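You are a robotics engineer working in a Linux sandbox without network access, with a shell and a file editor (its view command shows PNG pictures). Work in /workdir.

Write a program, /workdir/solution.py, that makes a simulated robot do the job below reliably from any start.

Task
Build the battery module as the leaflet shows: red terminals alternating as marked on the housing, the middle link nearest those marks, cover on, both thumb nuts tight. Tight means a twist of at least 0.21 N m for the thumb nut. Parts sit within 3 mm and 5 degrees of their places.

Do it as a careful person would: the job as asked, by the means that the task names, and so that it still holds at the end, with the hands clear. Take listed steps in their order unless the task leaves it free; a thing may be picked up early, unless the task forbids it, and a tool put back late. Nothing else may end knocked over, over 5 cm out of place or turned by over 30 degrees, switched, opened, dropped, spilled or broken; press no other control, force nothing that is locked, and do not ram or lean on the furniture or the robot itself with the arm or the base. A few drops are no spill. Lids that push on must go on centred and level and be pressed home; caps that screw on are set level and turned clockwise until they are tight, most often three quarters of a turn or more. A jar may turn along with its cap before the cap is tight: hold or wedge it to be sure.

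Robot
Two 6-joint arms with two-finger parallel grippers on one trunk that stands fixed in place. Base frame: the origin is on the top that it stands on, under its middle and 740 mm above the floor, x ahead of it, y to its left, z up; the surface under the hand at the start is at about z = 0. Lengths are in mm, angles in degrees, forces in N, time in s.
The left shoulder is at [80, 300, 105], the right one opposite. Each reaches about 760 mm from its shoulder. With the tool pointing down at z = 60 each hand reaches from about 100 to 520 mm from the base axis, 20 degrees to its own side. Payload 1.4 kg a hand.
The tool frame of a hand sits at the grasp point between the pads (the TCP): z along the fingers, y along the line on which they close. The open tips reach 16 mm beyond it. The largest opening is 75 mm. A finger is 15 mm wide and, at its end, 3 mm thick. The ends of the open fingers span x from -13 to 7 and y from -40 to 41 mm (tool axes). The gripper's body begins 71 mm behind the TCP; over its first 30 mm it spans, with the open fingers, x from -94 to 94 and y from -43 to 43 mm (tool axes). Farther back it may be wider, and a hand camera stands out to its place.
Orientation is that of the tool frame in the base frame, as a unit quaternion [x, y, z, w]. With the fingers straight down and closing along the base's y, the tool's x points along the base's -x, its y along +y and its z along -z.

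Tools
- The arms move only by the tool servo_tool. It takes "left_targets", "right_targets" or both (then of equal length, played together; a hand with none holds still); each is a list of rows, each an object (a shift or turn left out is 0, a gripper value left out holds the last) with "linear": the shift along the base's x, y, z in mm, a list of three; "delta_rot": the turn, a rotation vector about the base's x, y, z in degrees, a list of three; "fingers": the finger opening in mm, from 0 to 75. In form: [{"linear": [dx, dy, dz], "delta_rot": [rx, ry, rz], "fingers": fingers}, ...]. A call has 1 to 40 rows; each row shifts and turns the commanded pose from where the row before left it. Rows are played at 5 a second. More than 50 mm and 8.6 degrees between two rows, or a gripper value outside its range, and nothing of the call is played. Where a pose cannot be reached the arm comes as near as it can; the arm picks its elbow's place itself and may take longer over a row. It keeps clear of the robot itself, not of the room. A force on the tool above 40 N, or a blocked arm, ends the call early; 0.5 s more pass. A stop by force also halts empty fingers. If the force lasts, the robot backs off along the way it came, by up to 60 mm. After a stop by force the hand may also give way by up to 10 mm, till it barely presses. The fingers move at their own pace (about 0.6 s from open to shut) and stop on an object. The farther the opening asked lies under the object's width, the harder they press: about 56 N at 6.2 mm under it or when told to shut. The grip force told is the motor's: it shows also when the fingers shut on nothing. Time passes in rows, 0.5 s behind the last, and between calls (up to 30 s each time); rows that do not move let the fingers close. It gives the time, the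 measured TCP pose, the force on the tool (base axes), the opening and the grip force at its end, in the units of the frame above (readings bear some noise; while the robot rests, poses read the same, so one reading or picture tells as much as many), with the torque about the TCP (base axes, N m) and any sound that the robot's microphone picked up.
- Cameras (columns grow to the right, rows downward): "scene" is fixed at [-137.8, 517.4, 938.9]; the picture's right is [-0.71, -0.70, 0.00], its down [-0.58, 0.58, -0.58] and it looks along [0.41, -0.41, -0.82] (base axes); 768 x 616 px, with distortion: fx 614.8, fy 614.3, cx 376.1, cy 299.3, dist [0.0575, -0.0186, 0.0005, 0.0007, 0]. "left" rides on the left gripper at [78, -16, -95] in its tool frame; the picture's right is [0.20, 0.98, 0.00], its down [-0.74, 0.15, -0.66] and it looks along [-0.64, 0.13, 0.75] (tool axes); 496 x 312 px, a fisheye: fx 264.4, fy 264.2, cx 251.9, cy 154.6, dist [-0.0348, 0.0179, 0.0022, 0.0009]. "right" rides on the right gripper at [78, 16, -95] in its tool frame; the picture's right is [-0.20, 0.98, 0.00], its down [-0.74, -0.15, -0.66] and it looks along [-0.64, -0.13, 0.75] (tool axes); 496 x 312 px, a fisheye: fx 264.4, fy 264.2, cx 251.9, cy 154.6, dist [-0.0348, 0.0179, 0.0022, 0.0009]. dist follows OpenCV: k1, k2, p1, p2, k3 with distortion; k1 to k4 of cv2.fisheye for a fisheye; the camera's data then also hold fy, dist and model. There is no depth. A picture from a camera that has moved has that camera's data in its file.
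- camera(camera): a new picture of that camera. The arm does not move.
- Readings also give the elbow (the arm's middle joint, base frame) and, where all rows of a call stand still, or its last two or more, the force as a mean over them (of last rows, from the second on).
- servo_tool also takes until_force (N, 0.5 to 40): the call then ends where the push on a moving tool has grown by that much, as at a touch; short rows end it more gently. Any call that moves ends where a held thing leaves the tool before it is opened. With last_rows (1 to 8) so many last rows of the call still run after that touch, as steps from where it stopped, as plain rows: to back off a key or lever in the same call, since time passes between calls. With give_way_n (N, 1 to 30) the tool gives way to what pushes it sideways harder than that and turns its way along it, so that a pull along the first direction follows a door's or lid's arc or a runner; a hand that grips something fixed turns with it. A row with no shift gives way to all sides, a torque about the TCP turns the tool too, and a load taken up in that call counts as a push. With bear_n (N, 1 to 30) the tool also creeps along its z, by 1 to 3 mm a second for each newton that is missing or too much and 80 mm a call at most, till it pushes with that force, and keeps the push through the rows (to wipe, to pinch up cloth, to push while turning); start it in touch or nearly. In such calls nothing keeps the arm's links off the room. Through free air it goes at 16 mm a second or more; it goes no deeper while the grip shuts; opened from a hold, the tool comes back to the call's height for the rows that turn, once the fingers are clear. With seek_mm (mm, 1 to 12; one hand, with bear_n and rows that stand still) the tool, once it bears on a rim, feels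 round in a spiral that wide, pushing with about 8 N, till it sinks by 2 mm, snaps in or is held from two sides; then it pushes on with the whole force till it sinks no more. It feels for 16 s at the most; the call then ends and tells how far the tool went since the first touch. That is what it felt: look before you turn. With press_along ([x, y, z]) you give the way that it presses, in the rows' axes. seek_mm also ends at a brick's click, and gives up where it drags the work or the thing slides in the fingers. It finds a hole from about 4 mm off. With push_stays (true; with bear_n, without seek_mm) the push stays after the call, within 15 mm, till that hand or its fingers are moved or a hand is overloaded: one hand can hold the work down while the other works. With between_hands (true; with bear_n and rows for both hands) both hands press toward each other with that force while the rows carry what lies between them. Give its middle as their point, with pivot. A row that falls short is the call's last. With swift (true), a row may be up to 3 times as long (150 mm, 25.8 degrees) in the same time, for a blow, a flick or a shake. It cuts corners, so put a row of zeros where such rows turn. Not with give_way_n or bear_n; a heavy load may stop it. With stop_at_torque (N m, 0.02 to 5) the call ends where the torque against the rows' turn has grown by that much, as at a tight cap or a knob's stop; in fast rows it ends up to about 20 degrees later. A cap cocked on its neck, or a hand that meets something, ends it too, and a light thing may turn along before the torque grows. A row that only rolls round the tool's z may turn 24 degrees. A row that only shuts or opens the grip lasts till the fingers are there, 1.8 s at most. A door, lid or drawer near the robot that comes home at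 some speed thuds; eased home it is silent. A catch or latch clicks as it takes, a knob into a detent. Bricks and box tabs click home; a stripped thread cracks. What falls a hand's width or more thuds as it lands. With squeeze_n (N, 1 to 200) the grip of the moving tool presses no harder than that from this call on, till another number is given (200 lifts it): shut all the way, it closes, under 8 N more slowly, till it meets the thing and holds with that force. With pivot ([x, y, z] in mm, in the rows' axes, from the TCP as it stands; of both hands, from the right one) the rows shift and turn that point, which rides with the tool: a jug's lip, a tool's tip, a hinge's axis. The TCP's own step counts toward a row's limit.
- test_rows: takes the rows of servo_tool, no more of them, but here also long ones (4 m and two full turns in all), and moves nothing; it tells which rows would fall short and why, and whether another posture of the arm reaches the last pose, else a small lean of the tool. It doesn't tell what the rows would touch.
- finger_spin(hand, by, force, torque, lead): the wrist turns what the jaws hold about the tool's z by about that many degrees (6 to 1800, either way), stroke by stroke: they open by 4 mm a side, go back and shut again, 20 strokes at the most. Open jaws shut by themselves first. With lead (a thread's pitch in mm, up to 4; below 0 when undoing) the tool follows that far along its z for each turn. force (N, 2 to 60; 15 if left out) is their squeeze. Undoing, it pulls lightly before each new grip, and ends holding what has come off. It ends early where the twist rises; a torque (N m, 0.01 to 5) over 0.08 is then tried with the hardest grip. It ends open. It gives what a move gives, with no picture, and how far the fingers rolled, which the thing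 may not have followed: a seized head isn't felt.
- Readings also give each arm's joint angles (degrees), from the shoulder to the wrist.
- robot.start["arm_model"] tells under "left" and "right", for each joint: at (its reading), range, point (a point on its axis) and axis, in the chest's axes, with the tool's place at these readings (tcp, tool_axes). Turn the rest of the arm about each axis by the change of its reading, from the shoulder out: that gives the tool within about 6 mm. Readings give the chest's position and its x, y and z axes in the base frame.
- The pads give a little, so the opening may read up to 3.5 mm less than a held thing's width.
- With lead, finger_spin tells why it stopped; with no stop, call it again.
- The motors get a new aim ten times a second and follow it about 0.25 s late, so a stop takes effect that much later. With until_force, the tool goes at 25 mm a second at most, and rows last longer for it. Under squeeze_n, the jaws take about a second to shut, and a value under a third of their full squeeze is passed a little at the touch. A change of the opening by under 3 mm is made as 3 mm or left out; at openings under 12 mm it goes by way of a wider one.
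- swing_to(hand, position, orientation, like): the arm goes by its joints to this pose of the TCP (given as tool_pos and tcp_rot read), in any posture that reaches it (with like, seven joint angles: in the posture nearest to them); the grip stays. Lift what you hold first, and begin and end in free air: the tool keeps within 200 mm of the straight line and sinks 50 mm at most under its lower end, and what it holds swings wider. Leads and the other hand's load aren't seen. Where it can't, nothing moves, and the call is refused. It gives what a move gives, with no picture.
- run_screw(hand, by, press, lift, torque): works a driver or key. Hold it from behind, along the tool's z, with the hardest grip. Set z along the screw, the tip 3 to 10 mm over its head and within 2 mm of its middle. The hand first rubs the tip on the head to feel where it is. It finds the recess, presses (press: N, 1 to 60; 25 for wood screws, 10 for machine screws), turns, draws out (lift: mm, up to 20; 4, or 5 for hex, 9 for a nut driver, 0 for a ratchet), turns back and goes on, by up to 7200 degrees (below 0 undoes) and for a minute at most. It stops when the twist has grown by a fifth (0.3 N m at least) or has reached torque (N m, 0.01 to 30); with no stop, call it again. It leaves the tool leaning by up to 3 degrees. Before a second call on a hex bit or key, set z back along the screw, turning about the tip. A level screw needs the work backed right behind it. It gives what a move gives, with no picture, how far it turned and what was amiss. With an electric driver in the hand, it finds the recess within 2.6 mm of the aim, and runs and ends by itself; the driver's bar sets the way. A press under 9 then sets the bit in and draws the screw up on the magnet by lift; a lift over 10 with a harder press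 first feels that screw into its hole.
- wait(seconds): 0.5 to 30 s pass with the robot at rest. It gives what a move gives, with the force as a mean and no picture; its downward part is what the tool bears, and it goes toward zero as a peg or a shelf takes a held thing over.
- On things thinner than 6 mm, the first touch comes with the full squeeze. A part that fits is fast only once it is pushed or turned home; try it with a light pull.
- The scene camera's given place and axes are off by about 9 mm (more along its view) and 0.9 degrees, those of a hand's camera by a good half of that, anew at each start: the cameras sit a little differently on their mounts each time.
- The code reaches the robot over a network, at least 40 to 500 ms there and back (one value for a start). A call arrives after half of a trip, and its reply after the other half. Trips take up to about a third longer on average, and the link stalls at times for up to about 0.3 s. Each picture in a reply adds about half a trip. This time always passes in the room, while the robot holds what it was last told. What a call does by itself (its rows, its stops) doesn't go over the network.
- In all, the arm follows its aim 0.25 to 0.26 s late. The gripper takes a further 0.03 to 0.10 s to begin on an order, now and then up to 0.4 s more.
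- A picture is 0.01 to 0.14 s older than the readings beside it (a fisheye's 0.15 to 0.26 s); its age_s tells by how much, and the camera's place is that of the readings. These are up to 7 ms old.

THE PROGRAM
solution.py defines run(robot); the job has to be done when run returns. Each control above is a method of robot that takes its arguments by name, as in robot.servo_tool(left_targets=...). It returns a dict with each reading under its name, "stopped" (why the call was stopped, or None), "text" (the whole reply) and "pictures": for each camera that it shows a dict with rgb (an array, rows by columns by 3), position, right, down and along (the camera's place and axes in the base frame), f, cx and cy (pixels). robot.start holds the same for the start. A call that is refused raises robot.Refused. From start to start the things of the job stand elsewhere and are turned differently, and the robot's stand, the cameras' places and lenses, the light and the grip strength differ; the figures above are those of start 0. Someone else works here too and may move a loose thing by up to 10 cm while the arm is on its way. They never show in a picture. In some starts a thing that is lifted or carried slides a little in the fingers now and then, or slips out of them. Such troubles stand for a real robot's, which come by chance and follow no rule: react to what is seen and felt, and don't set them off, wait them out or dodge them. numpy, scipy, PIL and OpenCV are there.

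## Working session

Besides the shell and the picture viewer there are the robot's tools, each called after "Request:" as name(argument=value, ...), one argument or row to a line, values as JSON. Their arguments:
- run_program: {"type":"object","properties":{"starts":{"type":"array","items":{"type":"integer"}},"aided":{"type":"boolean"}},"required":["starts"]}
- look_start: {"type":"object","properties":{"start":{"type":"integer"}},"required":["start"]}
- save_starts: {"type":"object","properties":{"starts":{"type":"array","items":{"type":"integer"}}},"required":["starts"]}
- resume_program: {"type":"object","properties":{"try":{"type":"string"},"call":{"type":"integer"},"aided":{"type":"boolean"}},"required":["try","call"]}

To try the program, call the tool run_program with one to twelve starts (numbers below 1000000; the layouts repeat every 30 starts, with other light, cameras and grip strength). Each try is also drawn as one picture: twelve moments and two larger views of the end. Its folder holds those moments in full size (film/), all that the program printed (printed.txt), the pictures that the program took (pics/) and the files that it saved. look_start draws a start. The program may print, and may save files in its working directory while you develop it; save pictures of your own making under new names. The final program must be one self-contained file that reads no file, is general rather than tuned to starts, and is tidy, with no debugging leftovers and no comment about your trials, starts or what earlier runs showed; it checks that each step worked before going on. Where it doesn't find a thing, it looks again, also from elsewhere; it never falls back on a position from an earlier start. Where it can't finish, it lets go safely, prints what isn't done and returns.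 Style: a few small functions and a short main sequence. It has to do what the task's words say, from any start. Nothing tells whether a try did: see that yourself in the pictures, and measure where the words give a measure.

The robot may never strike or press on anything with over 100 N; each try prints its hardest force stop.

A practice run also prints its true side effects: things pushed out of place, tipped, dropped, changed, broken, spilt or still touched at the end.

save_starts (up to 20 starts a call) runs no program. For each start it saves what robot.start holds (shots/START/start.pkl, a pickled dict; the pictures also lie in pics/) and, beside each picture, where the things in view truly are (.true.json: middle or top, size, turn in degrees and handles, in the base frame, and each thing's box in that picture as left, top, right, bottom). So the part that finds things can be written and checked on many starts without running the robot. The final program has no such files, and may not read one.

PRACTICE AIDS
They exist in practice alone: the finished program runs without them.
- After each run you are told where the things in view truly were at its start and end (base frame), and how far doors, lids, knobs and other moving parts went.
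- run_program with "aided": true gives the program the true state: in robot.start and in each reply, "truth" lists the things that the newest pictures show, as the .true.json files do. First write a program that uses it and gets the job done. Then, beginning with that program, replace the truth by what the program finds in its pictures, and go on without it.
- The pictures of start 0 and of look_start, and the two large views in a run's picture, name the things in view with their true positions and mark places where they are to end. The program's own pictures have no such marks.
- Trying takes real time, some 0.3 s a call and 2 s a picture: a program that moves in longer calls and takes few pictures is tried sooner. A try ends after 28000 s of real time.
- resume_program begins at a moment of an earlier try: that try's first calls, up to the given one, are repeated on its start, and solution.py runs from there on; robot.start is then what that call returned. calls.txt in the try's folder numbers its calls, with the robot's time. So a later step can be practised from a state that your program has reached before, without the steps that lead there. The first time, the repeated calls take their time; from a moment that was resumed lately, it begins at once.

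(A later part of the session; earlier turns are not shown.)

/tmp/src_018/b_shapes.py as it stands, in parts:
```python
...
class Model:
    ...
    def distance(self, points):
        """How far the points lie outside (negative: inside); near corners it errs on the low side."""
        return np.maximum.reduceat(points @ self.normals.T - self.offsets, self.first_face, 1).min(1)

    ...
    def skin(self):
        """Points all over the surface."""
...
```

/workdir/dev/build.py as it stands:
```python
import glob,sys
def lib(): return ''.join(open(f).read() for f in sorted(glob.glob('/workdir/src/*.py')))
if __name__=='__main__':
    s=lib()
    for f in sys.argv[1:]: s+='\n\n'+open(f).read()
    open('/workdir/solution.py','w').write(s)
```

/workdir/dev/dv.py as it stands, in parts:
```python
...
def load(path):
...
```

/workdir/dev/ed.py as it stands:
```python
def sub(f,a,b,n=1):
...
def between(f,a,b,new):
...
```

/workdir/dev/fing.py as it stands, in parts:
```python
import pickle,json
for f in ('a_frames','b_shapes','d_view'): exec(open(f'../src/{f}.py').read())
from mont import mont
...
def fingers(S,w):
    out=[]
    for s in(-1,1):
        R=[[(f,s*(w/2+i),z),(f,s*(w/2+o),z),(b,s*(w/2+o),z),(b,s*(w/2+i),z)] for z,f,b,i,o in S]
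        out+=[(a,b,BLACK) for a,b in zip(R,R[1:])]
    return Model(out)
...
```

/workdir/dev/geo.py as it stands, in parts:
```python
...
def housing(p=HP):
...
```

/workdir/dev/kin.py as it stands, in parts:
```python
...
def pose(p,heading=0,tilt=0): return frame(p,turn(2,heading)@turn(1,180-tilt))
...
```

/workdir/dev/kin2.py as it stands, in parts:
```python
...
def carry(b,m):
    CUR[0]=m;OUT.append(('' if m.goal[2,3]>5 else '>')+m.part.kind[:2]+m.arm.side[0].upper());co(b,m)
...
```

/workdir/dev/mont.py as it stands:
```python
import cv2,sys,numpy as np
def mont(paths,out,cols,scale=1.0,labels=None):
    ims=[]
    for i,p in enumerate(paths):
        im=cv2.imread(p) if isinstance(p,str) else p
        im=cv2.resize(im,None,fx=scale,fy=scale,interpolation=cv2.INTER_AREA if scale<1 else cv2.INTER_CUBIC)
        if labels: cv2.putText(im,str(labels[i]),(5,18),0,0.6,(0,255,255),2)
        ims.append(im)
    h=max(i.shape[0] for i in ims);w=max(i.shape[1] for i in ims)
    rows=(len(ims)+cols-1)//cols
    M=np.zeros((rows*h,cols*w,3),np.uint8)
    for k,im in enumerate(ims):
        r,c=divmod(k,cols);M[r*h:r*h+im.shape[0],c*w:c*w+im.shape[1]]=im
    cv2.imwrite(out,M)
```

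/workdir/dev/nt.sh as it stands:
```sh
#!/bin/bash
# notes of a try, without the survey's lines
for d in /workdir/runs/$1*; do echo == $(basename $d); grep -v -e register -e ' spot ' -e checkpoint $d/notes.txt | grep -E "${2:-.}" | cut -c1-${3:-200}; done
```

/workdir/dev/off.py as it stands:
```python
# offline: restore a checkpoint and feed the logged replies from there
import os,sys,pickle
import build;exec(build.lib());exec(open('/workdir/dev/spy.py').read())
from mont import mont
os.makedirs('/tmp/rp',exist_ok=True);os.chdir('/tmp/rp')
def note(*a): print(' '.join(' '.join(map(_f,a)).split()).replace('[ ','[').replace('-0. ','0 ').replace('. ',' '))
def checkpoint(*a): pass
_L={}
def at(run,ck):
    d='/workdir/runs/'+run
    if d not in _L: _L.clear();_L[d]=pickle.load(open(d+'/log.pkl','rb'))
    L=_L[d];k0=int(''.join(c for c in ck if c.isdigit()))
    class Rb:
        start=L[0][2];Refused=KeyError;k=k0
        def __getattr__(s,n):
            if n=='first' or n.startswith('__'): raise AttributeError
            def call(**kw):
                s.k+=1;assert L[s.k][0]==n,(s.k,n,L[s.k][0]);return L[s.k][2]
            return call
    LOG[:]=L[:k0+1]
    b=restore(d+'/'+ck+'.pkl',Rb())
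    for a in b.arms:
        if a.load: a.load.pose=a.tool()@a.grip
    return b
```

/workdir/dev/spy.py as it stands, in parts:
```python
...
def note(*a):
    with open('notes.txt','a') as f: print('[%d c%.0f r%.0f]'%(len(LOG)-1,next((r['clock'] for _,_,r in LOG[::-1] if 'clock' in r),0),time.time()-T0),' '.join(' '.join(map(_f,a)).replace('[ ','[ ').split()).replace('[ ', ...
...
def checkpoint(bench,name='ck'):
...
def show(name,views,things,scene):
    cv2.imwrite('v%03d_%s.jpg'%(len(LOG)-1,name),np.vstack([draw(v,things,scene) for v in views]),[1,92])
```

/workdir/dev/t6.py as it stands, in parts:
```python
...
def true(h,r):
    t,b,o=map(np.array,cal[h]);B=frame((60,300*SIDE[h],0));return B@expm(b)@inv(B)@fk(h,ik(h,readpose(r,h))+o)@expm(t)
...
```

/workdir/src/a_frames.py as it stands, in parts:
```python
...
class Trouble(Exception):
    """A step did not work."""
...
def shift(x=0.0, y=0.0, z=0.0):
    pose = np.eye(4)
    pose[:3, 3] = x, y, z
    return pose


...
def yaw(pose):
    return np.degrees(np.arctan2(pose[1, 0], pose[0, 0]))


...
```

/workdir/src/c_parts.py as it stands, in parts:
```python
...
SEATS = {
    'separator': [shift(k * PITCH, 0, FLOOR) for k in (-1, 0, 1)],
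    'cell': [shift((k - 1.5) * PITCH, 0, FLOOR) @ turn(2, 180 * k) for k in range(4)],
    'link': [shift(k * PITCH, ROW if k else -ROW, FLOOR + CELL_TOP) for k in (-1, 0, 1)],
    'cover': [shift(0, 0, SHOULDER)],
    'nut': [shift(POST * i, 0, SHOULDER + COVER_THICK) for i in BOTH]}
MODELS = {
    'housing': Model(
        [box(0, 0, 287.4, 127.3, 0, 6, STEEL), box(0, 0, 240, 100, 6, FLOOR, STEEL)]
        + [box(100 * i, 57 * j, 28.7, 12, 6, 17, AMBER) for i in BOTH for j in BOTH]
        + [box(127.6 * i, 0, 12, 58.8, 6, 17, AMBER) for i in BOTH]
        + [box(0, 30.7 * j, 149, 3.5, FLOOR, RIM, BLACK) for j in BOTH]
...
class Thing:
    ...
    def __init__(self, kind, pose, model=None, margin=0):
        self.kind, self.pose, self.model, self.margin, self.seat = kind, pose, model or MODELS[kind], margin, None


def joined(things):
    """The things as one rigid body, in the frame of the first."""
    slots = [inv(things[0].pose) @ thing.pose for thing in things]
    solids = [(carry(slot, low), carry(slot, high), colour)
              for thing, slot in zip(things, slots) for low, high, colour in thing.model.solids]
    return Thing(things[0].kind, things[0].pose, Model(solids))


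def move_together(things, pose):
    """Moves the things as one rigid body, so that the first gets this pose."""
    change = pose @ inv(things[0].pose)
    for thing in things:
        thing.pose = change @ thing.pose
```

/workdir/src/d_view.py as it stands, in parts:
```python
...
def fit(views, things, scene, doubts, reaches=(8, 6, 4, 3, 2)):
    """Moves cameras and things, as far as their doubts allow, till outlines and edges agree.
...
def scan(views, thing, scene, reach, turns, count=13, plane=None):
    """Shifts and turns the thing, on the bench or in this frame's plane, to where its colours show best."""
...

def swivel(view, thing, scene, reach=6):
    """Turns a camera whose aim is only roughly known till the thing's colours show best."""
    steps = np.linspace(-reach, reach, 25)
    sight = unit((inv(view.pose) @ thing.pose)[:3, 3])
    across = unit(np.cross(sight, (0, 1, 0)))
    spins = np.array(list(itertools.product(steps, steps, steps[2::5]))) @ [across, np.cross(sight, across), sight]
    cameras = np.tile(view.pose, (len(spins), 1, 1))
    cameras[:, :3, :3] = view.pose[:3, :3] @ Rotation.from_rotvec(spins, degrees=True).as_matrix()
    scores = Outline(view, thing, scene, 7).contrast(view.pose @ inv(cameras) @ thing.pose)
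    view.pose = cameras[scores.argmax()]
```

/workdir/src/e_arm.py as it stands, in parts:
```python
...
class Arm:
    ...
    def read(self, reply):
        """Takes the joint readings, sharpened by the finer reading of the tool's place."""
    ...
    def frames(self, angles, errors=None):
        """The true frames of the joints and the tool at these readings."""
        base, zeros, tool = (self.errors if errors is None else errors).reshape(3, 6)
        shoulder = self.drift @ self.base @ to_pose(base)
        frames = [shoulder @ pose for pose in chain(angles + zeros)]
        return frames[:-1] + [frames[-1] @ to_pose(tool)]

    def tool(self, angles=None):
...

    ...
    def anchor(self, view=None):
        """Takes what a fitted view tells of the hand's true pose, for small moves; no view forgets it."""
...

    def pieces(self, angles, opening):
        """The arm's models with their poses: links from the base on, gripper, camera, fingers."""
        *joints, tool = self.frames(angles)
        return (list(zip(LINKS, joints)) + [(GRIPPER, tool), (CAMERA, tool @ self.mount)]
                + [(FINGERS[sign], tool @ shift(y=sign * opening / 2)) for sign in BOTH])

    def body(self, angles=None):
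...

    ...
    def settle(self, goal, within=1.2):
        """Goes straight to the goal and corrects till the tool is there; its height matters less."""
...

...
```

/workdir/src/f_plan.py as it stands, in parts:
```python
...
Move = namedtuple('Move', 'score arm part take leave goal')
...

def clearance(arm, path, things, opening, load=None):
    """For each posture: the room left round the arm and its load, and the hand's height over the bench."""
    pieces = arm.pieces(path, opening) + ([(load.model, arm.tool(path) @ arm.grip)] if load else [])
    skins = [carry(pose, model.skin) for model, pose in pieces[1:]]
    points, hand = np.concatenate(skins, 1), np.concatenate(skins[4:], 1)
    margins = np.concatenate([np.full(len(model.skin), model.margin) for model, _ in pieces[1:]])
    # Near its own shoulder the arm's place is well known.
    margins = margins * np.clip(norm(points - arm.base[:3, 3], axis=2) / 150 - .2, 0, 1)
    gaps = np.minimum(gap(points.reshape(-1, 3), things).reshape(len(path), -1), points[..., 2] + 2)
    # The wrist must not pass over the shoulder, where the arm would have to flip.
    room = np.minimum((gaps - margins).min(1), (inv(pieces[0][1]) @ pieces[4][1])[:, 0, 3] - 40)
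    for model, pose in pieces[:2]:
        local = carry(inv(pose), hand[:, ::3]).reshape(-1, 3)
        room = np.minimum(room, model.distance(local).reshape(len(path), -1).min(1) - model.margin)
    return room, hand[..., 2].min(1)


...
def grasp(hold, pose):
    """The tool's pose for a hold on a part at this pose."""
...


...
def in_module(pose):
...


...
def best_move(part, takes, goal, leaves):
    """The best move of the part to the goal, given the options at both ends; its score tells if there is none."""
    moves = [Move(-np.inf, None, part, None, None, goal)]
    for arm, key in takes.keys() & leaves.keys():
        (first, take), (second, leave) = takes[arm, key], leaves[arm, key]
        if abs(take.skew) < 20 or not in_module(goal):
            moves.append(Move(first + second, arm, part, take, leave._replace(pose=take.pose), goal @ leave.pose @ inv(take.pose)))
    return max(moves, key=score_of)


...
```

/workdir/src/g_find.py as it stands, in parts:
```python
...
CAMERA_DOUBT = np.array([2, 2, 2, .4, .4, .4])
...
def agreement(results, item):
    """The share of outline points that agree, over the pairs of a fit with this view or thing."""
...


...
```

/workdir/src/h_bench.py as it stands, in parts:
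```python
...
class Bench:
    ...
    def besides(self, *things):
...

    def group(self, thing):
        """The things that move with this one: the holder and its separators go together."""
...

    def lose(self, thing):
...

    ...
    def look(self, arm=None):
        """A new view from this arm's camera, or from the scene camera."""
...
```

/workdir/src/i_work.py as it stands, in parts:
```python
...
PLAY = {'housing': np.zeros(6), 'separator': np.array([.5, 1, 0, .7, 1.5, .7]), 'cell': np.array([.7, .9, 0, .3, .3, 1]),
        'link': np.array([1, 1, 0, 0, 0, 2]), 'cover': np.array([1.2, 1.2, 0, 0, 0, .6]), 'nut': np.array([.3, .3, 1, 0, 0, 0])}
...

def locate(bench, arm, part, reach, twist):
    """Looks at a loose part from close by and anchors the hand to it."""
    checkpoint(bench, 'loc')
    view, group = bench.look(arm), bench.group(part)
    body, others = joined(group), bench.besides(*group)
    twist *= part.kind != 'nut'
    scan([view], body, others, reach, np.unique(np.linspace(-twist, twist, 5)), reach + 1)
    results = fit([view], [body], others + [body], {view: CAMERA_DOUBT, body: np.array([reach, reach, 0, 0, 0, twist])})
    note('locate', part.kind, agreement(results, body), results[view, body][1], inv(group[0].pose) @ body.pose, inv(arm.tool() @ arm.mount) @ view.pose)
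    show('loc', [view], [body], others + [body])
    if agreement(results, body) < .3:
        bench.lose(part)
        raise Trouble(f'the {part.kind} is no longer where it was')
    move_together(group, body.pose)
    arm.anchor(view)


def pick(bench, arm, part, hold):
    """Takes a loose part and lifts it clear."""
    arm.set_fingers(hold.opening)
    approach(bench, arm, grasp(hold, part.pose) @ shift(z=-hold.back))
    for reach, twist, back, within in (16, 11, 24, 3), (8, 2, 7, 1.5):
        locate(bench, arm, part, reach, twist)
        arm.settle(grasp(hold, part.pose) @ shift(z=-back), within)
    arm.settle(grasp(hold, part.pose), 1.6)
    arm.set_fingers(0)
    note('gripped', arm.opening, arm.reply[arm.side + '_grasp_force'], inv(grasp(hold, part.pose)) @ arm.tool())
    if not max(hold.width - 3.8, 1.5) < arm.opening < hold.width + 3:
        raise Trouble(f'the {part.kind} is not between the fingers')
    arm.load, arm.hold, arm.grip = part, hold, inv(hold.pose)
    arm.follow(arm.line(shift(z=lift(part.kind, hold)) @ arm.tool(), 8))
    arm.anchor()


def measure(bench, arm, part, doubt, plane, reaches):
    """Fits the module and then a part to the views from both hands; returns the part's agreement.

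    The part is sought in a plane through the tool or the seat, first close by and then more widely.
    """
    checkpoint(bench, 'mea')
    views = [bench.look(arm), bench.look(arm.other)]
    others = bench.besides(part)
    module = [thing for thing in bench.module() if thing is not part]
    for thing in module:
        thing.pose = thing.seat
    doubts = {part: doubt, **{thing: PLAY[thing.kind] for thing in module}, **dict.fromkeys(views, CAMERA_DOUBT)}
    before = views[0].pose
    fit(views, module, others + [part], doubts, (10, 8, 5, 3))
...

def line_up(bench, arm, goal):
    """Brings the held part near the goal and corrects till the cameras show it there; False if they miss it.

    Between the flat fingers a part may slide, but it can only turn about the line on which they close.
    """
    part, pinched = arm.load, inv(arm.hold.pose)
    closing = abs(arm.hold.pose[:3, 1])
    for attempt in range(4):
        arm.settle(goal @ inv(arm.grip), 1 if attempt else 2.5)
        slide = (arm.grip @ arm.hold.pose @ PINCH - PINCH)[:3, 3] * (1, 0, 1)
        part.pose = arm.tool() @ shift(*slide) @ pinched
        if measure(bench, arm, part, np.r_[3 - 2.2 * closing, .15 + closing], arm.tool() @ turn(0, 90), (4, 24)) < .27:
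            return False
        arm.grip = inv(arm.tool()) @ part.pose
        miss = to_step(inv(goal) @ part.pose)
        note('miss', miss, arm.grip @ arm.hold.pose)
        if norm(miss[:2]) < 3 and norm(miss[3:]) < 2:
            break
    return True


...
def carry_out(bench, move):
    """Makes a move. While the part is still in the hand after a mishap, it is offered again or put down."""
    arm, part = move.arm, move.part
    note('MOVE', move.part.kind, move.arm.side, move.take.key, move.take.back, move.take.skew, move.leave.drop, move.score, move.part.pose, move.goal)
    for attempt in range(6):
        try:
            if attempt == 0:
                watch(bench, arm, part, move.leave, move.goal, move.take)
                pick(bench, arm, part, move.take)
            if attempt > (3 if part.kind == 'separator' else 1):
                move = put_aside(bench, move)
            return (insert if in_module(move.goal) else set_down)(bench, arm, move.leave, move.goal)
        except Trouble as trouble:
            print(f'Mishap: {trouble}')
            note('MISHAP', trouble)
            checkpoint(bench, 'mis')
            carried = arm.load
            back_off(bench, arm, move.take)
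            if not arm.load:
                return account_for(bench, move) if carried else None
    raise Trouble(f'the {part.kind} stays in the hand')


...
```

```bash
cd /workdir/dev; cat t36.py; python3 - <<'E'
import pickle
L=pickle.load(open('/workdir/runs/023_start69/log.pkl','rb'))
for k in (594,595,597,598,614,615):
    n,kw,r=L[k]
    print(k,n,[t for t in r.get('truth',[]) if 'nut' in t['name'] or 'housing' in t['name']])
E
./nt.sh 023_start62 'locate|MISHAP' 150 | head -50
```

```text
import pickle,sys,numpy as np,re
run=sys.argv[1];a,b=int(sys.argv[2]),int(sys.argv[3])
L=pickle.load(open('/workdir/runs/%s/log.pkl'%run,'rb'))
for k in range(a,b):
    n,kw,r=L[k]
    if n=='camera' and 'truth' in r:
        h=[t for t in r['truth'] if 'housing' in t['name']]
        if k==a or '-v' in sys.argv: print(r['truth'][0])
        if not h: continue
        h=h[0];y=np.radians(h['yaw']);R=np.array([[np.cos(y),np.sin(y)],[-np.sin(y),np.cos(y)]])
        print(k,kw['camera'],[(t['name'][-5:],(R@(np.array(t['centre'])-h['centre'])[:2]).round(1).tolist(),t['centre'][2],round(t['yaw']-h['yaw'],1)) for t in r['truth'] if (t['centre'][2]>80 and 'cell' in t['name'][-5:] or 'cover' in t['name'] and t['centre'][2]>50)])
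594 camera [{'name': 'thumb nut', 'centre': [373.0, 303.0, 145.0], 'size': [28.0, 28.0, 16.0], 'yaw': -7.0, 'tilt': 0, 'foot_top_z': [137.0, 153.0]}, {'name': 'thumb nut', 'centre': [375.0, 97.0, 159.0], 'size': [28.0, 28.0, 16.0], 'yaw': 14.0, 'tilt': 0, 'foot_top_z': [151.0, 168.0]}, {'name': 'module housing', 'centre': [373.0, 200.0, 77.0], 'size': [240.0, 100.0, 142.0], 'yaw': -90.0, 'tilt': 0, 'foot_top_z': [6.0, 148.0]}]
595 camera [{'name': 'thumb nut', 'centre': [373.0, 303.0, 145.0], 'size': [28.0, 28.0, 16.0], 'yaw': -7.0, 'tilt': 0, 'foot_top_z': [137.0, 153.0]}, {'name': 'thumb nut', 'centre': [375.0, 97.0, 159.0], 'size': [28.0, 28.0, 16.0], 'yaw': 14.0, 'tilt': 0, 'foot_top_z': [151.0, 168.0]}, {'name': 'module housing', 'centre': [373.0, 200.0, 77.0], 'size': [240.0, 100.0, 142.0], 'yaw': -90.0, 'tilt': 0, 'foot_top_z': [6.0, 148.0]}]
597 camera [{'name': 'thumb nut', 'centre': [373.0, 303.0, 145.0], 'size': [28.0, 28.0, 16.0], 'yaw': -7.0, 'tilt': 0, 'foot_top_z': [137.0, 153.0]}, {'name': 'thumb nut', 'centre': [373.0, 100.0, 164.0], 'size': [28.0, 28.0, 16.0], 'yaw': 14.0, 'tilt': 0, 'foot_top_z': [156.0, 172.0]}, {'name': 'module housing', 'centre': [373.0, 200.0, 77.0], 'size': [240.0, 100.0, 142.0], 'yaw': -90.0, 'tilt': 0, 'foot_top_z': [6.0, 148.0]}]
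598 camera [{'name': 'thumb nut', 'centre': [373.0, 303.0, 145.0], 'size': [28.0, 28.0, 16.0], 'yaw': -7.0, 'tilt': 0, 'foot_top_z': [137.0, 153.0]}, {'name': 'thumb nut', 'centre': [373.0, 100.0, 164.0], 'size': [28.0, 28.0, 16.0], 'yaw': 14.0, 'tilt': 0, 'foot_top_z': [156.0, 172.0]}, {'name': 'module housing', 'centre': [373.0, 200.0, 77.0], 'size': [240.0, 100.0, 142.0], 'yaw': -90.0, 'tilt': 0, 'foot_top_z': [6.0, 148.0]}]
614 camera [{'name': 'thumb nut', 'centre': [373.0, 303.0, 145.0], 'size': [28.0, 28.0, 16.0], 'yaw': -7.0, 'tilt': 0, 'foot_top_z': [137.0, 153.0]}, {'name': 'thumb nut', 'centre': [374.0, 98.0, 163.0], 'size': [28.0, 28.0, 16.0], 'yaw': 13.0, 'tilt': 0, 'foot_top_z': [155.0, 172.0]}, {'name': 'module housing', 'centre': [373.0, 200.0, 77.0], 'size': [240.0, 100.0, 142.0], 'yaw': -90.0, 'tilt': 0, 'foot_top_z': [6.0, 148.0]}]
615 camera [{'name': 'thumb nut', 'centre': [373.0, 303.0, 145.0], 'size': [28.0, 28.0, 16.0], 'yaw': -7.0, 'tilt': 0, 'foot_top_z': [137.0, 153.0]}, {'name': 'thumb nut', 'centre': [374.0, 98.0, 163.0], 'size': [28.0, 28.0, 16.0], 'yaw': 13.0, 'tilt': 0, 'foot_top_z': [155.0, 172.0]}, {'name': 'module housing', 'centre': [373.0, 200.0, 77.0], 'size': [240.0, 100.0, 142.0], 'yaw': -90.0, 'tilt': 0, 'foot_top_z': [6.0, 148.0]}]
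== 023_start62
[29 c87 r136] locate separator 0.85 185 [-1.8 -3.8 0 0 0 0.4] [0 -0.3 0.2 0.2 0.1 0.2]
[31 c91 r139] locate separator 0.73 249 [-0.9 0.6 0 0 0 -0.2] [0 -0.5 0.5 0.1 -0.1 -0.1]
[52 c147 r187] locate separator 0.80 143 [-0.8 -0.1 0 0 0 0.7] [-0.1 -0.5 0.3 0.3 0.1 0.2]
[54 c152 r189] locate separator 0.71 188 [-0.1 -0.3 0 0 0 -0.4] [0 -0.4 0.3 0.2 0 -0.1]
[75 c208 r235] locate separator 0.85 140 [-1.3 3.1 0 0 0 -0.1] [0 -0.4 0.3 0.1 0.1 0.2]
[77 c213 r238] locate separator 0.81 166 [1.8 -0.6 0 0 0 -0.3] [0 0 0 0 0 0.]
[105 c301 r317] locate cell 0.74 129 [0.4 0.6 0 0 0 -0.6] [-0.1 -0.7 0.3 0.1 -0.1 -0.1]
[107 c306 r320] locate cell 0.71 162 [-2.1 -1 0 0 0 -0.3] [0.1 1.3 -0.7 0.1 0 0 ]
[132 c378 r384] locate cell 0.71 127 [-0.3 -2.6 0 0 0 0.1] [0 0.2 -0.1 0.1 0 -0.1]
[135 c386 r388] locate cell 0.71 143 [-0.2 1.2 0 0 0 0.1] [-0.1 -1 0.6 0.2 -0.1 -0.3]
[163 c463 r456] locate cell 0.56 99 [0.5 4.4 0 0 0 -0.4] [0 0.2 -0.1 0 0 0.1]
[166 c470 r461] locate cell 0.24 81 [-0.8 -2.3 0 0 0 -0.4] [0 -0.1 0.2 0.1 -0.1 0 ]
[166 c470 r461] MISHAP the cell is no longer where it was
[177 c502 r483] locate cell 0.57 95 [1 2.6 0 0 0 -0.4] [0.1 0.6 -0.2 0.1 0 0.1]
[179 c507 r486] locate cell 0.20 77 [0.4 -1.5 0 0 0 0.2] [0 -0.3 0.2 0.1 0 0 ]
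[179 c507 r486] MISHAP the cell is no longer where it was
[190 c531 r504] locate cell 0.45 105 [0.4 1.7 0 0 0 0 ] [0 0.5 -0.2 0.1 0 0 ]
[192 c535 r506] locate cell 0.45 92 [-0.5 -3.2 0 0 0 -0.4] [-0.1 -0.1 0.1 0 0 0 ]
[224 c632 r586] locate cell 0.51 110 [-0.4 1.5 0 0 0 -5.3] [0.1 -0.6 0.1 0 0 -0.2]
[226 c636 r589] locate cell 0.57 126 [0.3 -1.6 0 0 0 -1.6] [0.4 -2.8 0.2 0.2 0 0.1]
[366 c1068 r986] MISHAP the cell does not go into its place
[504 c1503 r1361] locate link 0.61 53 [0.8 -3.2 0 0 0 -0.3] [0 -0.2 0.1 0 0 0 ]
[506 c1507 r1363] locate link 0.11 62 [4.6 -10.4 0 0 0 -0.1] [0 0 0.2 0 0 0 ]
[506 c1507 r1363] MISHAP the link is no longer where it was
[514 c1534 r1379] locate link 0.68 54 [1.5 0.8 0 0 0 0.5] [-0.1 -0.6 0.2 0.1 0 0 ]
[516 c1538 r1382] locate link 0.70 59 [-0.5 -0.7 0 0 0 -0.3] [0.1 0.3 -0.1 0 0.1 0 ]
[536 c1593 r1430] locate link 0.69 90 [-5.1 0.3 0 0 0 0.6] [0 -0.2 0.2 0.1 0 0 ]
[538 c1598 r1432] locate link 0.76 103 [0.9 0.7 0 0 0 0.2] [0 -0.4 0.4 0.1 -0.1 0 ]
[558 c1656 r1487] locate link 0.71 83 [2.3 -1.9 0 0 0 -1.1] [0 -0.2 0.4 0 0 0 ]
[559 c1657 r1488] MISHAP a move fell short
[566 c1670 r1498] locate link 0.65 83 [-0.8 -1.1 0 0 0 0 ] [0 0 0.2 0 0 0 ]
[567 c1672 r1499] MISHAP a move fell short
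[575 c1686 r1511] locate link 0.67 82 [0 0.8 0 0 0 0.4] [0 0 0.1 0 0.1 0 ]
[576 c1688 r1512] MISHAP a move fell short
[584 c1702 r1522] locate link 0.66 83 [-0.5 0 0 0 0 -0.1] [0 0 0.1 0 0.1 0 ]
[585 c1703 r1523] MISHAP a move fell short
[593 c1718 r1533] locate link 0.69 82 [0.2 0.4 0 0 0 -0.1] [0 0 0.1 0 0 0 ]
[594 c1719 r1534] MISHAP a move fell short
[602 c1734 r1546] locate link 0.67 82 [-0.1 0.2 0 0 0 -0.3] [0 0 0 0 0 0.]
[603 c1735 r1546] MISHAP a move fell short
[611 c1750 r1557] locate link 0.66 83 [-0.6 -0.2 0 0 0 0 ] [0 0.1 -0.2 0 0 0 ]
[612 c1751 r1558] MISHAP a move fell short
[620 c1766 r1571] locate link 0.65 83 [0.2 -0.2 0 0 0 0.3] [0 0 0 0 0 0.]
[621 c1767 r1571] MISHAP a move fell short
[629 c1783 r1583] locate link 0.70 83 [1.5 -0.9 0 0 0 -0.1] [0 -0.1 0.1 0 0 0 ]
[630 c1784 r1584] MISHAP a move fell short
[638 c1799 r1596] locate link 0.67 83 [-1.4 0.5 0 0 0 -0.3] [0 0 0.1 0 0.1 0 ]
[639 c1800 r1597] MISHAP a move fell short
[647 c1816 r1610] locate link 0.65 82 [1 0 0 0 0 0.4] [0 0 0 0 0 0.]
```

```bash
cd /workdir/dev; cat ed.py; cat > t46.py <<'E'
import off,glob,sys,copy,os
from off import *
off.note=off.show=lambda *a:None
for run in sys.argv[1:]:
    cks=sorted([os.path.basename(f)[:-4] for f in glob.glob('/workdir/runs/%s/loc*.pkl'%run)],key=lambda s:int(s[3:]))
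    last=-99
    for ck in cks:
        k=int(ck[3:]);first=k-last>5;last=k
        if not first: continue
        b=at(run,ck);L=off._L['/workdir/runs/'+run]
        side=L[k+1][1]['camera'];arm=b.arms[side=='right']
        part=min([t for t in b.things if t.seat is None and t.kind in SEATS],key=lambda t:norm((t.pose-arm.tool()@shift(z=70))[:2,3]))
        if part.kind in('nut','separator'): continue
        view=b.look(arm);group=b.group(part);others=b.besides(*group);out=[]
        tr=[t for t in L[k+1][2]['truth'] if part.kind in t['name'] or part.kind=='link' and 'link' in t['name']]
        tr=min(tr,key=lambda t:norm(np.array(t['centre'][:2])-part.pose[:2,3])) if tr else None
        for turns,tw in (([0],1.),([0],2.),(np.linspace(-11,11,5),11)):
            v=copy.copy(view);body=joined(group)
            scan([v],body,others,16,turns,17)
            r=fit([v],[body],others+[body],{v:CAMERA_DOUBT,body:np.array([16,16,0,0,0,tw])})
            e=((yaw(body.pose)-yaw(b.housing.pose))-(tr['yaw']+90)+45)%90-45 if tr else np.nan
            out.append('%.2f %5.1f'%(agreement(r,body),e))
        e0=((yaw(part.pose)-yaw(b.housing.pose))-(tr['yaw']+90)+45)%90-45 if tr else np.nan
        print(run[-2:],ck,part.kind,'%5.1f |'%e0,' | '.join(out))
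E
export OMP_NUM_THREADS=1 OPENBLAS_NUM_THREADS=1; python3 - <<'E'
import pickle
for s in (62,67,69,80,82,96):
    L=pickle.load(open('/workdir/runs/023_start%d/log.pkl'%s,'rb'))
    print(s,[(t['yaw'],t['centre']) for t in L[0][2]['truth'] if 'housing' in t['name']], {t['name'] for t in L[0][2]['truth']} if s==62 else '')
E
```

```text
def sub(f,a,b,n=1):
    f='/workdir/src/'+f.removesuffix('.py')+'.py';s=open(f).read(); assert a in s,(f,a); open(f,'w').write(s.replace(a,b) if n==0 else s.replace(a,b,n))
def between(f,a,b,new):
    f='/workdir/src/'+f.removesuffix('.py')+'.py';s=open(f).read();i=s.index(a);j=s.index(b,i+1) if b else len(s);open(f,'w').write(s[:i]+new+s[j:])
62 [(-90.0, [373.0, -100.0, 77.0])] {'leaflet', 'small cell', 'thumb nut', 'module housing', 'slotted holder', 'module cover', 'cell separator', 'cell link'}
67 [(-90.0, [373.0, 200.0, 77.0])] 
69 [(-90.0, [373.0, 200.0, 77.0])] 
80 [(-45.0, [334.0, -90.0, 77.0])] 
82 [(-90.0, [373.0, 0.0, 77.0])] 
96 [(-135.0, [405.0, 161.0, 77.0])] 
```

```bash
cd /workdir/dev; sed -i "s/(tr\['yaw'\]+90)/(tr['yaw']-hy)/g; s/^        side=L/        hy=[t['yaw'] for t in L[0][2]['truth'] if 'housing' in t['name']][0];side=L/" t46.py; export OMP_NUM_THREADS=1 OPENBLAS_NUM_THREADS=1; time python3 t46.py 023_start62 023_start67 023_start82 023_start96 023_start80 2>&1 | awk '!s[$1$3$4]++'
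```

```text
62 loc104 cell   1.1 | 0.75   0.6 | 0.75   0.5 | 0.74   0.5
62 loc131 cell   0.0 | 0.71   0.1 | 0.71   0.1 | 0.71   0.1
62 loc162 cell   0.2 | 0.56  -0.1 | 0.56  -0.2 | 0.56  -0.2
62 loc176 cell  -0.0 | 0.57  -0.3 | 0.57  -0.3 | 0.57  -0.4
62 loc223 cell   0.8 | 0.48   0.7 | 0.49   0.3 | 0.51  -4.5
62 loc503 link   1.3 | 0.61   1.2 | 0.61   1.1 | 0.61   1.0
62 loc513 link  -0.5 | 0.68  -0.1 | 0.68   0.0 | 0.68   0.1
62 loc535 link  -0.4 | 0.70  -0.1 | 0.71   0.1 | 0.69   0.2
62 loc557 link   0.6 | 0.69  -0.0 | 0.71  -0.4 | 0.71  -0.6
62 loc565 link  -0.6 | 0.65  -0.6 | 0.65  -0.6 | 0.65  -0.5
62 loc583 link  -0.1 | 0.67  -0.2 | 0.66  -0.3 | 0.66  -0.2
62 loc592 link  -0.2 | 0.69  -0.3 | 0.69  -0.4 | 0.69  -0.4
62 loc619 link  -0.7 | 0.64  -0.5 | 0.64  -0.4 | 0.65  -0.4
62 loc646 link  -0.8 | 0.66  -0.6 | 0.65  -0.5 | 0.65  -0.4
67 loc113 cell  -0.1 | 0.72   0.0 | 0.73   0.1 | 0.73   0.1
67 loc142 cell  -9.2 | 0.24  -8.7 | 0.21  -9.2 | 0.21  -8.8
67 loc185 cell  -0.3 | 0.67  -0.4 | 0.67  -0.4 | 0.67  -0.4
67 loc217 cell -40.5 | 0.29 -40.9 | 0.29 -41.3 | 0.81   0.3
67 loc239 cell  -0.4 | 0.65  -0.0 | 0.65   0.1 | 0.63   0.1
67 loc269 link  -0.7 | 0.75  -0.3 | 0.74  -0.1 | 0.75   0.0
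67 loc315 link   0.2 | 0.63  -0.1 | 0.63  -0.1 | 0.64  -0.2
67 loc336 cover   0.0 | 0.57  -0.1 | 0.57  -0.1 | 0.57  -0.1
82 loc98 cell  -0.4 | 0.75  -0.6 | 0.76  -0.7 | 0.76  -0.8
82 loc132 cell   0.4 | 0.67   0.4 | 0.68   0.4 | 0.68   0.4
82 loc160 cell  -1.5 | 0.60  -1.3 | 0.61  -1.1 | 0.60  -1.0
82 loc199 cell  33.6 | 0.13  33.8 | 0.14  34.0 | 0.11  12.6
82 loc210 cell  -0.1 | 0.78  -0.2 | 0.79  -0.3 | 0.80  -0.3
82 loc258 link  -0.4 | 0.64  -0.4 | 0.65  -0.4 | 0.64  -0.5
82 loc283 link   0.8 | 0.62   0.5 | 0.62   0.3 | 0.65  -0.0
82 loc307 link  -0.6 | 0.57  -0.4 | 0.57  -0.4 | 0.57  -0.3
82 loc336 cover   0.0 | 0.59   0.1 | 0.59   0.1 | 0.59   0.1
96 loc100 cell  -0.5 | 0.67  -0.4 | 0.67  -0.4 | 0.67  -0.3
96 loc127 cell  -0.2 | 0.79  -0.7 | 0.80  -0.9 | 0.79  -1.0
96 loc151 cell  -0.3 | 0.66   0.1 | 0.66   0.2 | 0.65   0.2
96 loc202 cell   0.0 | 0.60   0.1 | 0.59   0.2 | 0.59   0.2
96 loc230 cell   0.2 | 0.77  -0.0 | 0.77  -0.1 | 0.78  -0.1
96 loc253 cell   0.1 | 0.71   0.3 | 0.71   0.4 | 0.71   0.4
96 loc283 link  -0.1 | 0.72   0.2 | 0.69   0.4 | 0.70   0.5
96 loc310 link  -0.2 | 0.59  -0.7 | 0.59  -0.8 | 0.59  -0.9
96 loc332 link   0.7 | 0.59   0.3 | 0.58  -0.4 | 0.59  -1.5
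96 loc358 cover  -0.1 | 0.59  -0.4 | 0.59  -0.4 | 0.59  -0.4
80 loc108 cell  -0.0 | 0.72  -0.1 | 0.72  -0.1 | 0.72  -0.1
80 loc139 cell   0.8 | 0.70   0.8 | 0.70   0.8 | 0.70   0.8
80 loc168 cell  -0.7 | 0.62  -0.3 | 0.61  -0.2 | 0.62  -0.2
80 loc189 cell  -0.2 | 0.62  -0.0 | 0.63  -0.0 | 0.63   0.1
80 loc237 cell   1.0 | 0.65   0.6 | 0.64   0.6 | 0.65   0.4
80 loc263 link   0.1 | 0.74   0.1 | 0.74   0.1 | 0.74   0.1
80 loc289 link  -0.1 | 0.63  -0.0 | 0.63   0.0 | 0.63   0.1
80 loc319 link   0.4 | 0.69   0.6 | 0.70   0.7 | 0.70   0.8
80 loc343 cover   0.4 | 0.58   0.5 | 0.58   0.5 | 0.58   0.5
80 loc350 cover   0.5 | 0.59   0.6 | 0.59   0.6 | 0.59   0.6
80 loc357 cover   0.6 | 0.58   0.5 | 0.58   0.5 | 0.58   0.5
real	0m21.263s
user	0m20.155s
sys	0m0.778s
```

```bash
cd /workdir/dev; cat > e23.py <<'E'
from ed import *
# 1 self collision by raw readings
sub('e_arm','''    def pieces(self, angles, opening):
        """The arm's models with their poses: links from the base on, gripper, camera, fingers."""
        *joints, tool = self.frames(angles)''','''    def pieces(self, angles, opening, errors=None):
        """The arm's models with their poses: links from the base on, gripper, camera, fingers."""
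        *joints, tool = self.frames(angles, errors)''')
sub('f_plan','''def clearance(arm, path, things, opening, load=None):''','''def own_room(pieces, margin):
    """For each posture: the room between an arm's hand, with its load, and its base and upper arm."""
    points = np.concatenate([carry(pose, model.skin[::2]) for model, pose in pieces[5:]], 1)
    margins = np.concatenate([np.full(len(model.skin[::2]), margin - model.margin) for model, _ in pieces[5:]])
    gaps = [model.distance(carry(inv(pose), points).reshape(-1, 3)).reshape(len(points), -1) for model, pose in pieces[:2]]
    return (np.minimum(*gaps) - margins).min(1)


def clearance(arm, path, things, opening, load=None):''')
between('f_plan','''    for model, pose in pieces[:2]:
        local = carry(inv(pose), hand''','''    return room, hand''','''    # The robot itself keeps the hand off its body, and for that it goes by the raw commands.
    room = np.min([room, own_room(pieces, 9), own_room(arm.pieces(path + arm.bias, opening, np.zeros(18)), 20)], axis=0)
''')
# 2 tabu
sub('b_shapes','''        self.kind, self.pose, self.model, self.margin, self.seat = kind, pose, model or MODELS[kind], margin, None
''','''        self.kind, self.pose, self.model, self.margin = kind, pose, model or MODELS[kind], margin
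        self.seat, self.mishaps = None, []
''')
sub('f_plan','''    """The best move of the part to the goal, given the options at both ends; its score tells if there is none."""''',
'''    """The best move of the part to the goal, given the options at both ends; its score tells if there is none.

    Holds like those that have gone wrong with this part score less.
    """''')
sub('f_plan','''        if abs(take.skew) < 20 or not in_module(goal):
            moves.append(Move(first + second, arm''','''        first -= sum(4 * np.exp(-((key[2] - old[2]) / 12) ** 2) for each, old in part.mishaps if (each, old[:2]) == (arm, key[:2]))
        if abs(take.skew) < 20 or not in_module(goal):
            moves.append(Move(first + second, arm''')
sub('i_work','''            note('MISHAP', trouble)
''','''            note('MISHAP', trouble)
            part.mishaps.append((arm, move.take.key))
''')
# 4, 5 locate
sub('d_view','''def swivel(''','''def best_guess(items, guess, settings):
    """Lets a guess move the items once for each setting and keeps the best outcome; returns its worth."""
    def arrange(poses):
        for item, pose in zip(items, poses):
            item.pose = pose

    starts, found = [item.pose for item in items], []
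    for setting in settings:
        arrange(starts)
        found.append((guess(setting), [item.pose for item in items]))
    worth, poses = max(found, key=lambda pair: pair[0])
    arrange(poses)
    return worth


def swivel(''')
between('i_work','def locate(','def pick(','''def locate(bench, arm, part, reach, twists, enough):
    """Looks at a loose part from close by and anchors the hand to it."""
    def guess(twist):
        twist *= part.kind != 'nut'
        scan([view], body, others, reach, np.linspace(-1, 1, 5) * twist if twist > 5 else [0], reach + 1)
        results = fit([view], [body], others + [body], {view: CAMERA_DOUBT, body: np.array([reach, reach, 0, 0, 0, twist])})
        note('locate', part.kind, agreement(results, body), results[view, body][1], inv(group[0].pose) @ body.pose, inv(arm.tool() @ arm.mount) @ view.pose)
        return agreement(results, body) - twist / 100

    checkpoint(bench, 'loc')
    view, group = bench.look(arm), bench.group(part)
    body, others = joined(group), bench.besides(*group)
    worth = best_guess([view, body], guess, twists)
    show('loc', [view], [body], others + [body])
    if worth < enough:
        bench.lose(part)
        raise Trouble(f'the {part.kind} is no longer where it was')
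    move_together(group, body.pose)
    arm.anchor(view)


''')
sub('i_work','''    for reach, twist, back, within in (16, 11, 24, 3), (8, 2, 7, 1.5):
        locate(bench, arm, part, reach, twist)
        arm.settle(grasp(hold, part.pose) @ shift(z=-back), within)
''','''    locate(bench, arm, part, 16, (1.5, 11), .33)
    arm.settle(grasp(hold, part.pose) @ shift(z=-24), 3)
    locate(bench, arm, part, 8, (1,), .16)
    arm.settle(grasp(hold, part.pose) @ shift(z=-7), 1.5)
''')
sub('i_work','''< arm.opening < hold.width + 3:
        raise Trouble(f'the {part.kind} is not between the fingers')''','''< arm.opening < hold.width + (.8 if hold.width > 50 else 3):
        raise Trouble(f'the {part.kind} is not square between the fingers')''')
between('i_work','''    checkpoint(bench, 'mea')''','def line_up(','''    def guess(reach):
        scan(views, part, others, reach, [0], 25, plane)
        results = fit(views, module + [part], others + [part], doubts, (6, 4, 3, 2, 2))
        note('measure', part.kind, agreement(results, part), [tuple(np.round(results[v, t]).astype(int).tolist()) for v in views for t in (part, module[0])])
        return agreement(results, part) - np.max(reach) / 600

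    checkpoint(bench, 'mea')
    views, others = [bench.look(arm), bench.look(arm.other)], bench.besides(part)
    module = [thing for thing in bench.module() if thing is not part]
    for thing in module:
        thing.pose = thing.seat
    doubts = {part: doubt, **{thing: PLAY[thing.kind] for thing in module}, **dict.fromkeys(views, CAMERA_DOUBT)}
    before = views[0].pose
    fit(views, module, others + [part], doubts, (10, 8, 5, 3))
    if arm.load:
        part.pose = views[0].pose @ inv(before) @ part.pose
    worth = best_guess(views + module + [part], guess, reaches)
    show('mea', views, module + [part], others + [part])
    for view in views:
        view.arm.anchor(view)
    return worth


''')
E
python3 e23.py; cat kin2.py | head -70
```

```text
# kinematic stand-in: the whole logic without pictures
import dv
from t16 import *
G=dv.__dict__
def nop(*a,**k): pass
for n in('note','show','checkpoint'): G[n]=nop
ROWS=[0]
def play(s,path,**o):
    s.angles=np.array(path[-1]);ROWS[0]+=len(path);s.force=np.zeros(3)
    if s.load: s.load.pose=s.tool()@s.grip
def send(s,rows,**o):
    f=rows[0].get('fingers')
    if f is not None: s.opening=f or CUR[0].take.width
Arm.play=play;Arm.send=send;CUR=[None]
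G['locate']=nop;G['measure']=lambda *a:1
G['tighten']=lambda *a:True;G['start_thread']=lambda b,a,s:lower(a,s,0)
co=carry_out
def carry(b,m):
    CUR[0]=m;OUT.append(('' if m.goal[2,3]>5 else '>')+m.part.kind[:2]+m.arm.side[0].upper());co(b,m)
G['carry_out']=carry
G['print']=lambda *a:(OUT.append('['+' '.join(map(str,a))[8:]+']'),sum(o[0]=='[' for o in OUT)>3 and (_ for _ in ()).throw(KeyboardInterrupt))
for i in map(int,sys.argv[1:]):
    t=mk(i%30);OUT=[];ROWS[0]=0;t0=time.time();G['RANDOM']=R=np.random.default_rng(i)
    class Rb: start=pickle.load(open(f'../shots/{i%30}/start.pkl','rb'))
    b=Bench(Rb);b.things=t.things;b.housing=t.housing;b.lost=[]
    for a in b.arms:
        a.angles=a.solve(shift(*a.base[:2,3])@shift(195,0,200)@aim(0,15))
        if i>=30: a.errors=R.normal(size=18)*ARM_DOUBT*.5
    for k,s in SEATS.items():
        while len(b.loose(k))<len(s): b.things.append(Thing(k,next(free_spots(b,k,b.things))))
    try:
        for kind in SEATS: make_way(b,kind);assemble(b,kind)
        [park(b,a) for a in b.arms]
    except (Trouble,KeyboardInterrupt) as e: OUT.append('FAIL '+str(e))
    sys.stdout.write('%d %s rows %d %.0fs\n'%(i,' '.join(OUT),ROWS[0],time.time()-t0));sys.stdout.flush()Traceback (most recent call last):
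  File "/workdir/dev/e23.py", line 22, in <module>
    sub('b_shapes','''        self.kind, self.pose, self.model, self.margin, self.seat = kind, pose, model or MODELS[kind], margin, None
    ~~~^^^^^^^^^^^^^^^^^^^^^^^^^^^^^^^^^^^^^^^^^^^^^^^^^^^^^^^^^^^^^^^^^^^^^^^^^^^^^^^^^^^^^^^^^^^^^^^^^^^^^^^^^^^^^^^^^^^^^^^^^^^^^^^^^
    ''','''        self.kind, self.pose, self.model, self.margin = kind, pose, model or MODELS[kind], margin
    ^^^^^^^^^^^^^^^^^^^^^^^^^^^^^^^^^^^^^^^^^^^^^^^^^^^^^^^^^^^^^^^^^^^^^^^^^^^^^^^^^^^^^^^^^^^^^^^^^^^^^^^^
            self.seat, self.mishaps = None, []
            ^^^^^^^^^^^^^^^^^^^^^^^^^^^^^^^^^^
    ''')
    ^^^^
  File "/workdir/dev/ed.py", line 2, in sub
    f='/workdir/src/'+f.removesuffix('.py')+'.py';s=open(f).read(); assert a in s,(f,a); open(f,'w').write(s.replace(a,b) if n==0 else s.replace(a,b,n))
                                                                           ^^^^^^
AssertionError: ('/workdir/src/b_shapes.py', '        self.kind, self.pose, self.model, self.margin, self.seat = kind, pose, model or MODELS[kind], margin, None\n')
```

```bash
cd /workdir/dev; python3 - <<'E'
s=open('e23.py').read()
i=s.index('# 2 tabu')
exec('from ed import *\n'+s[i:].replace("sub('b_shapes'","sub('c_parts'"))
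E
export OMP_NUM_THREADS=1 OPENBLAS_NUM_THREADS=1; (timeout 560 python3 kin2.py 2 8 32 38 62 > /tmp/k1.txt 2>&1 &  timeout 560 python3 kin2.py 20 22 50 52 80 > /tmp/k2.txt 2>&1; wait); cat /tmp/k1.txt /tmp/k2.txt
```

```text
2 seR seR seR ceR ceR ceL ceR liR liR FAIL no link can be brought to its place rows 1771 74s
8 seL seL seL ceL ceL ceR >ceR >ceR ceL liL liL liL coL nuL nuL rows 3017 125s
32 seR seR seR ceR ceR ceL ceR liR liR FAIL no link can be brought to its place rows 1857 72s
38 seL seL seL ceL ceL >ceL ceL FAIL no cell can be brought to its place rows 1533 58s
62 seR seR seR ceR ceR ceR ceL liR liR FAIL no link can be brought to its place rows 1847 76s
20 seR seR seR ceL ceR >ceR ceR >ceR ceR liR liR liR coL nuL nuR rows 2858 94s
22 seR seR seR ceL ceR ceL >ceL ceL liR liR liL coR nuR nuL rows 2689 91s
50 seR seR seR ceL ceR >ceL ceL >ceL ceR liR liR liR coL nuL nuR rows 2783 95s
52 seR seR seR ceR ceL ceL >ceL ceR liR liR liL coR nuR nuL rows 2732 98s
80 seR seR seR ceL ceR >ceL ceL >ceR ceR liR liR liR coL nuL nuR rows 2645 92s
```

```bash
cd /workdir/dev; cat x9.py; ls /workdir/runs | tail -8; cat t16.py; python3 - <<'E'
import json
for s in (2,8,20,22):
    import glob
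    t=json.load(open(glob.glob('/workdir/shots/%d/**/*scene*.true.json'%s,recursive=True)[0]))
    t=t['things'] if isinstance(t,dict) and 'things' in t else t
    print(s,[(x['name'][-5:],x['centre'][:2],x['yaw']) for x in t if min((x['centre'][0]-60)**2+(abs(x['centre'][1])-300)**2,1e9)<200**2])
E
```

```text
def run(robot):
    b=Bench(robot);arm=b.arms[1];R=np.random.default_rng(int(robot.start['right_tool_pos'][0]*10));out=[]
    arm.follow(arm.sweep(arm.solve(shift(60+260,-300,170)@aim(0,10))));arm.set_fingers(int(R.choice([75,40])))
    while len(out)<500:
        a=R.uniform((-25,-45,105,140,-35,-115),(25,25,160,220,35,115));a[3]-=a[1]+a[2]
        if slack(a)<2 or not 8<arm.tool(a)[2,3]<130: continue
        P=arm.pieces(a,arm.opening)
        d=np.array([[P[i][0].distance(carry(inv(P[i][1])@P[j][1],P[j][0].skin)).min() for j in range(4,9)] for i in (0,1)])
        if not 0<d.min()<40: continue
        goal=arm.base@chain(a)[-1]
        r=robot.test_rows(right_targets=[{'linear':list(goal[:3,3]-arm.command[:3,3]),'delta_rot':list(to_step(goal@inv(arm.command))[3:])}])
        out.append((a,arm.opening,d,r['text']))
        if len(out)<6: print(a.round(),d.round().tolist(),r['text'])
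    pickle.dump(out,open('self.pkl','wb'))
023_start62
023_start67
023_start69
023_start80
023_start82
023_start96
024_start0
024_start42
from dv import *
class B:
    def loose(s,kind): return [t for t in s.things if t.kind==kind and t.seat is None]
    def besides(s,*t): return [x for x in s.things if x not in t]
    def module(s): return [x for x in s.things if x.seat is not None]
def mk(i):
    class R: start=pickle.load(open(f'../shots/{i}/start.pkl','rb'))
    b=B();b.arms=[Arm(R,s) for s in('left','right')];b.arms[0].other=b.arms[1];b.arms[1].other=b.arms[0]
    b.things=true_things(i);b.housing=[t for t in b.things if t.kind=='housing'][0];b.housing.seat=b.housing.pose
    b.things+=[Thing('mast',shift()),Thing('wall',b.housing.pose@shift(y=372))]
    return b
def why(b,t,n=4):
    res=[]
    for arm in b.arms:
        for h in holds(t.kind):
            if h.drop: continue
            p=arm.solve(stops(h,t.pose,min(STAGES[t.kind][0],40)));f=slack(p).min()
            if f>0:
                rs=[(clearance(arm,p,[o],h.opening)[0],o.kind) for o in b.besides(t)+arm.other.body()[:1]]
                r,k=min(rs,key=lambda x:x[0].min())
                res.append((round(float(r.min()),1),arm.side,h.key,round(float(f),1),k,int(r.argmin())))
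    return sorted(res,reverse=True)[:n]
if __name__=='__main__':
  for i in range(30):
    b=mk(i)
    for t in b.things:
        if t.kind in GRASPS:
            o=options(b.arms,t.kind,t.pose,b.besides(t))
            s=max([x[0] for x in o.values()],default=-99)
            if s<-6: print(i,t.kind,to_step(t.pose)[[0,1,5]],'H',to_step(inv(b.housing.pose)@t.pose)[[0,1,5]],round(s),why(b,t),flush=True)
2 [(' cell', [154.0, 180.0], -57.0), (' link', [155.0, -299.0], -75.0)]
8 [(' cell', [14.0, 133.0], -18.0), (' cell', [167.0, 313.0], -33.0), (' link', [176.0, -161.0], 14.0)]
20 [(' cell', [13.0, 114.0], 127.0), ('cover', [228.0, -192.0], -57.0)]
22 [(' cell', [165.0, 362.0], -90.0), (' link', [197.0, -411.0], 40.0)]
```

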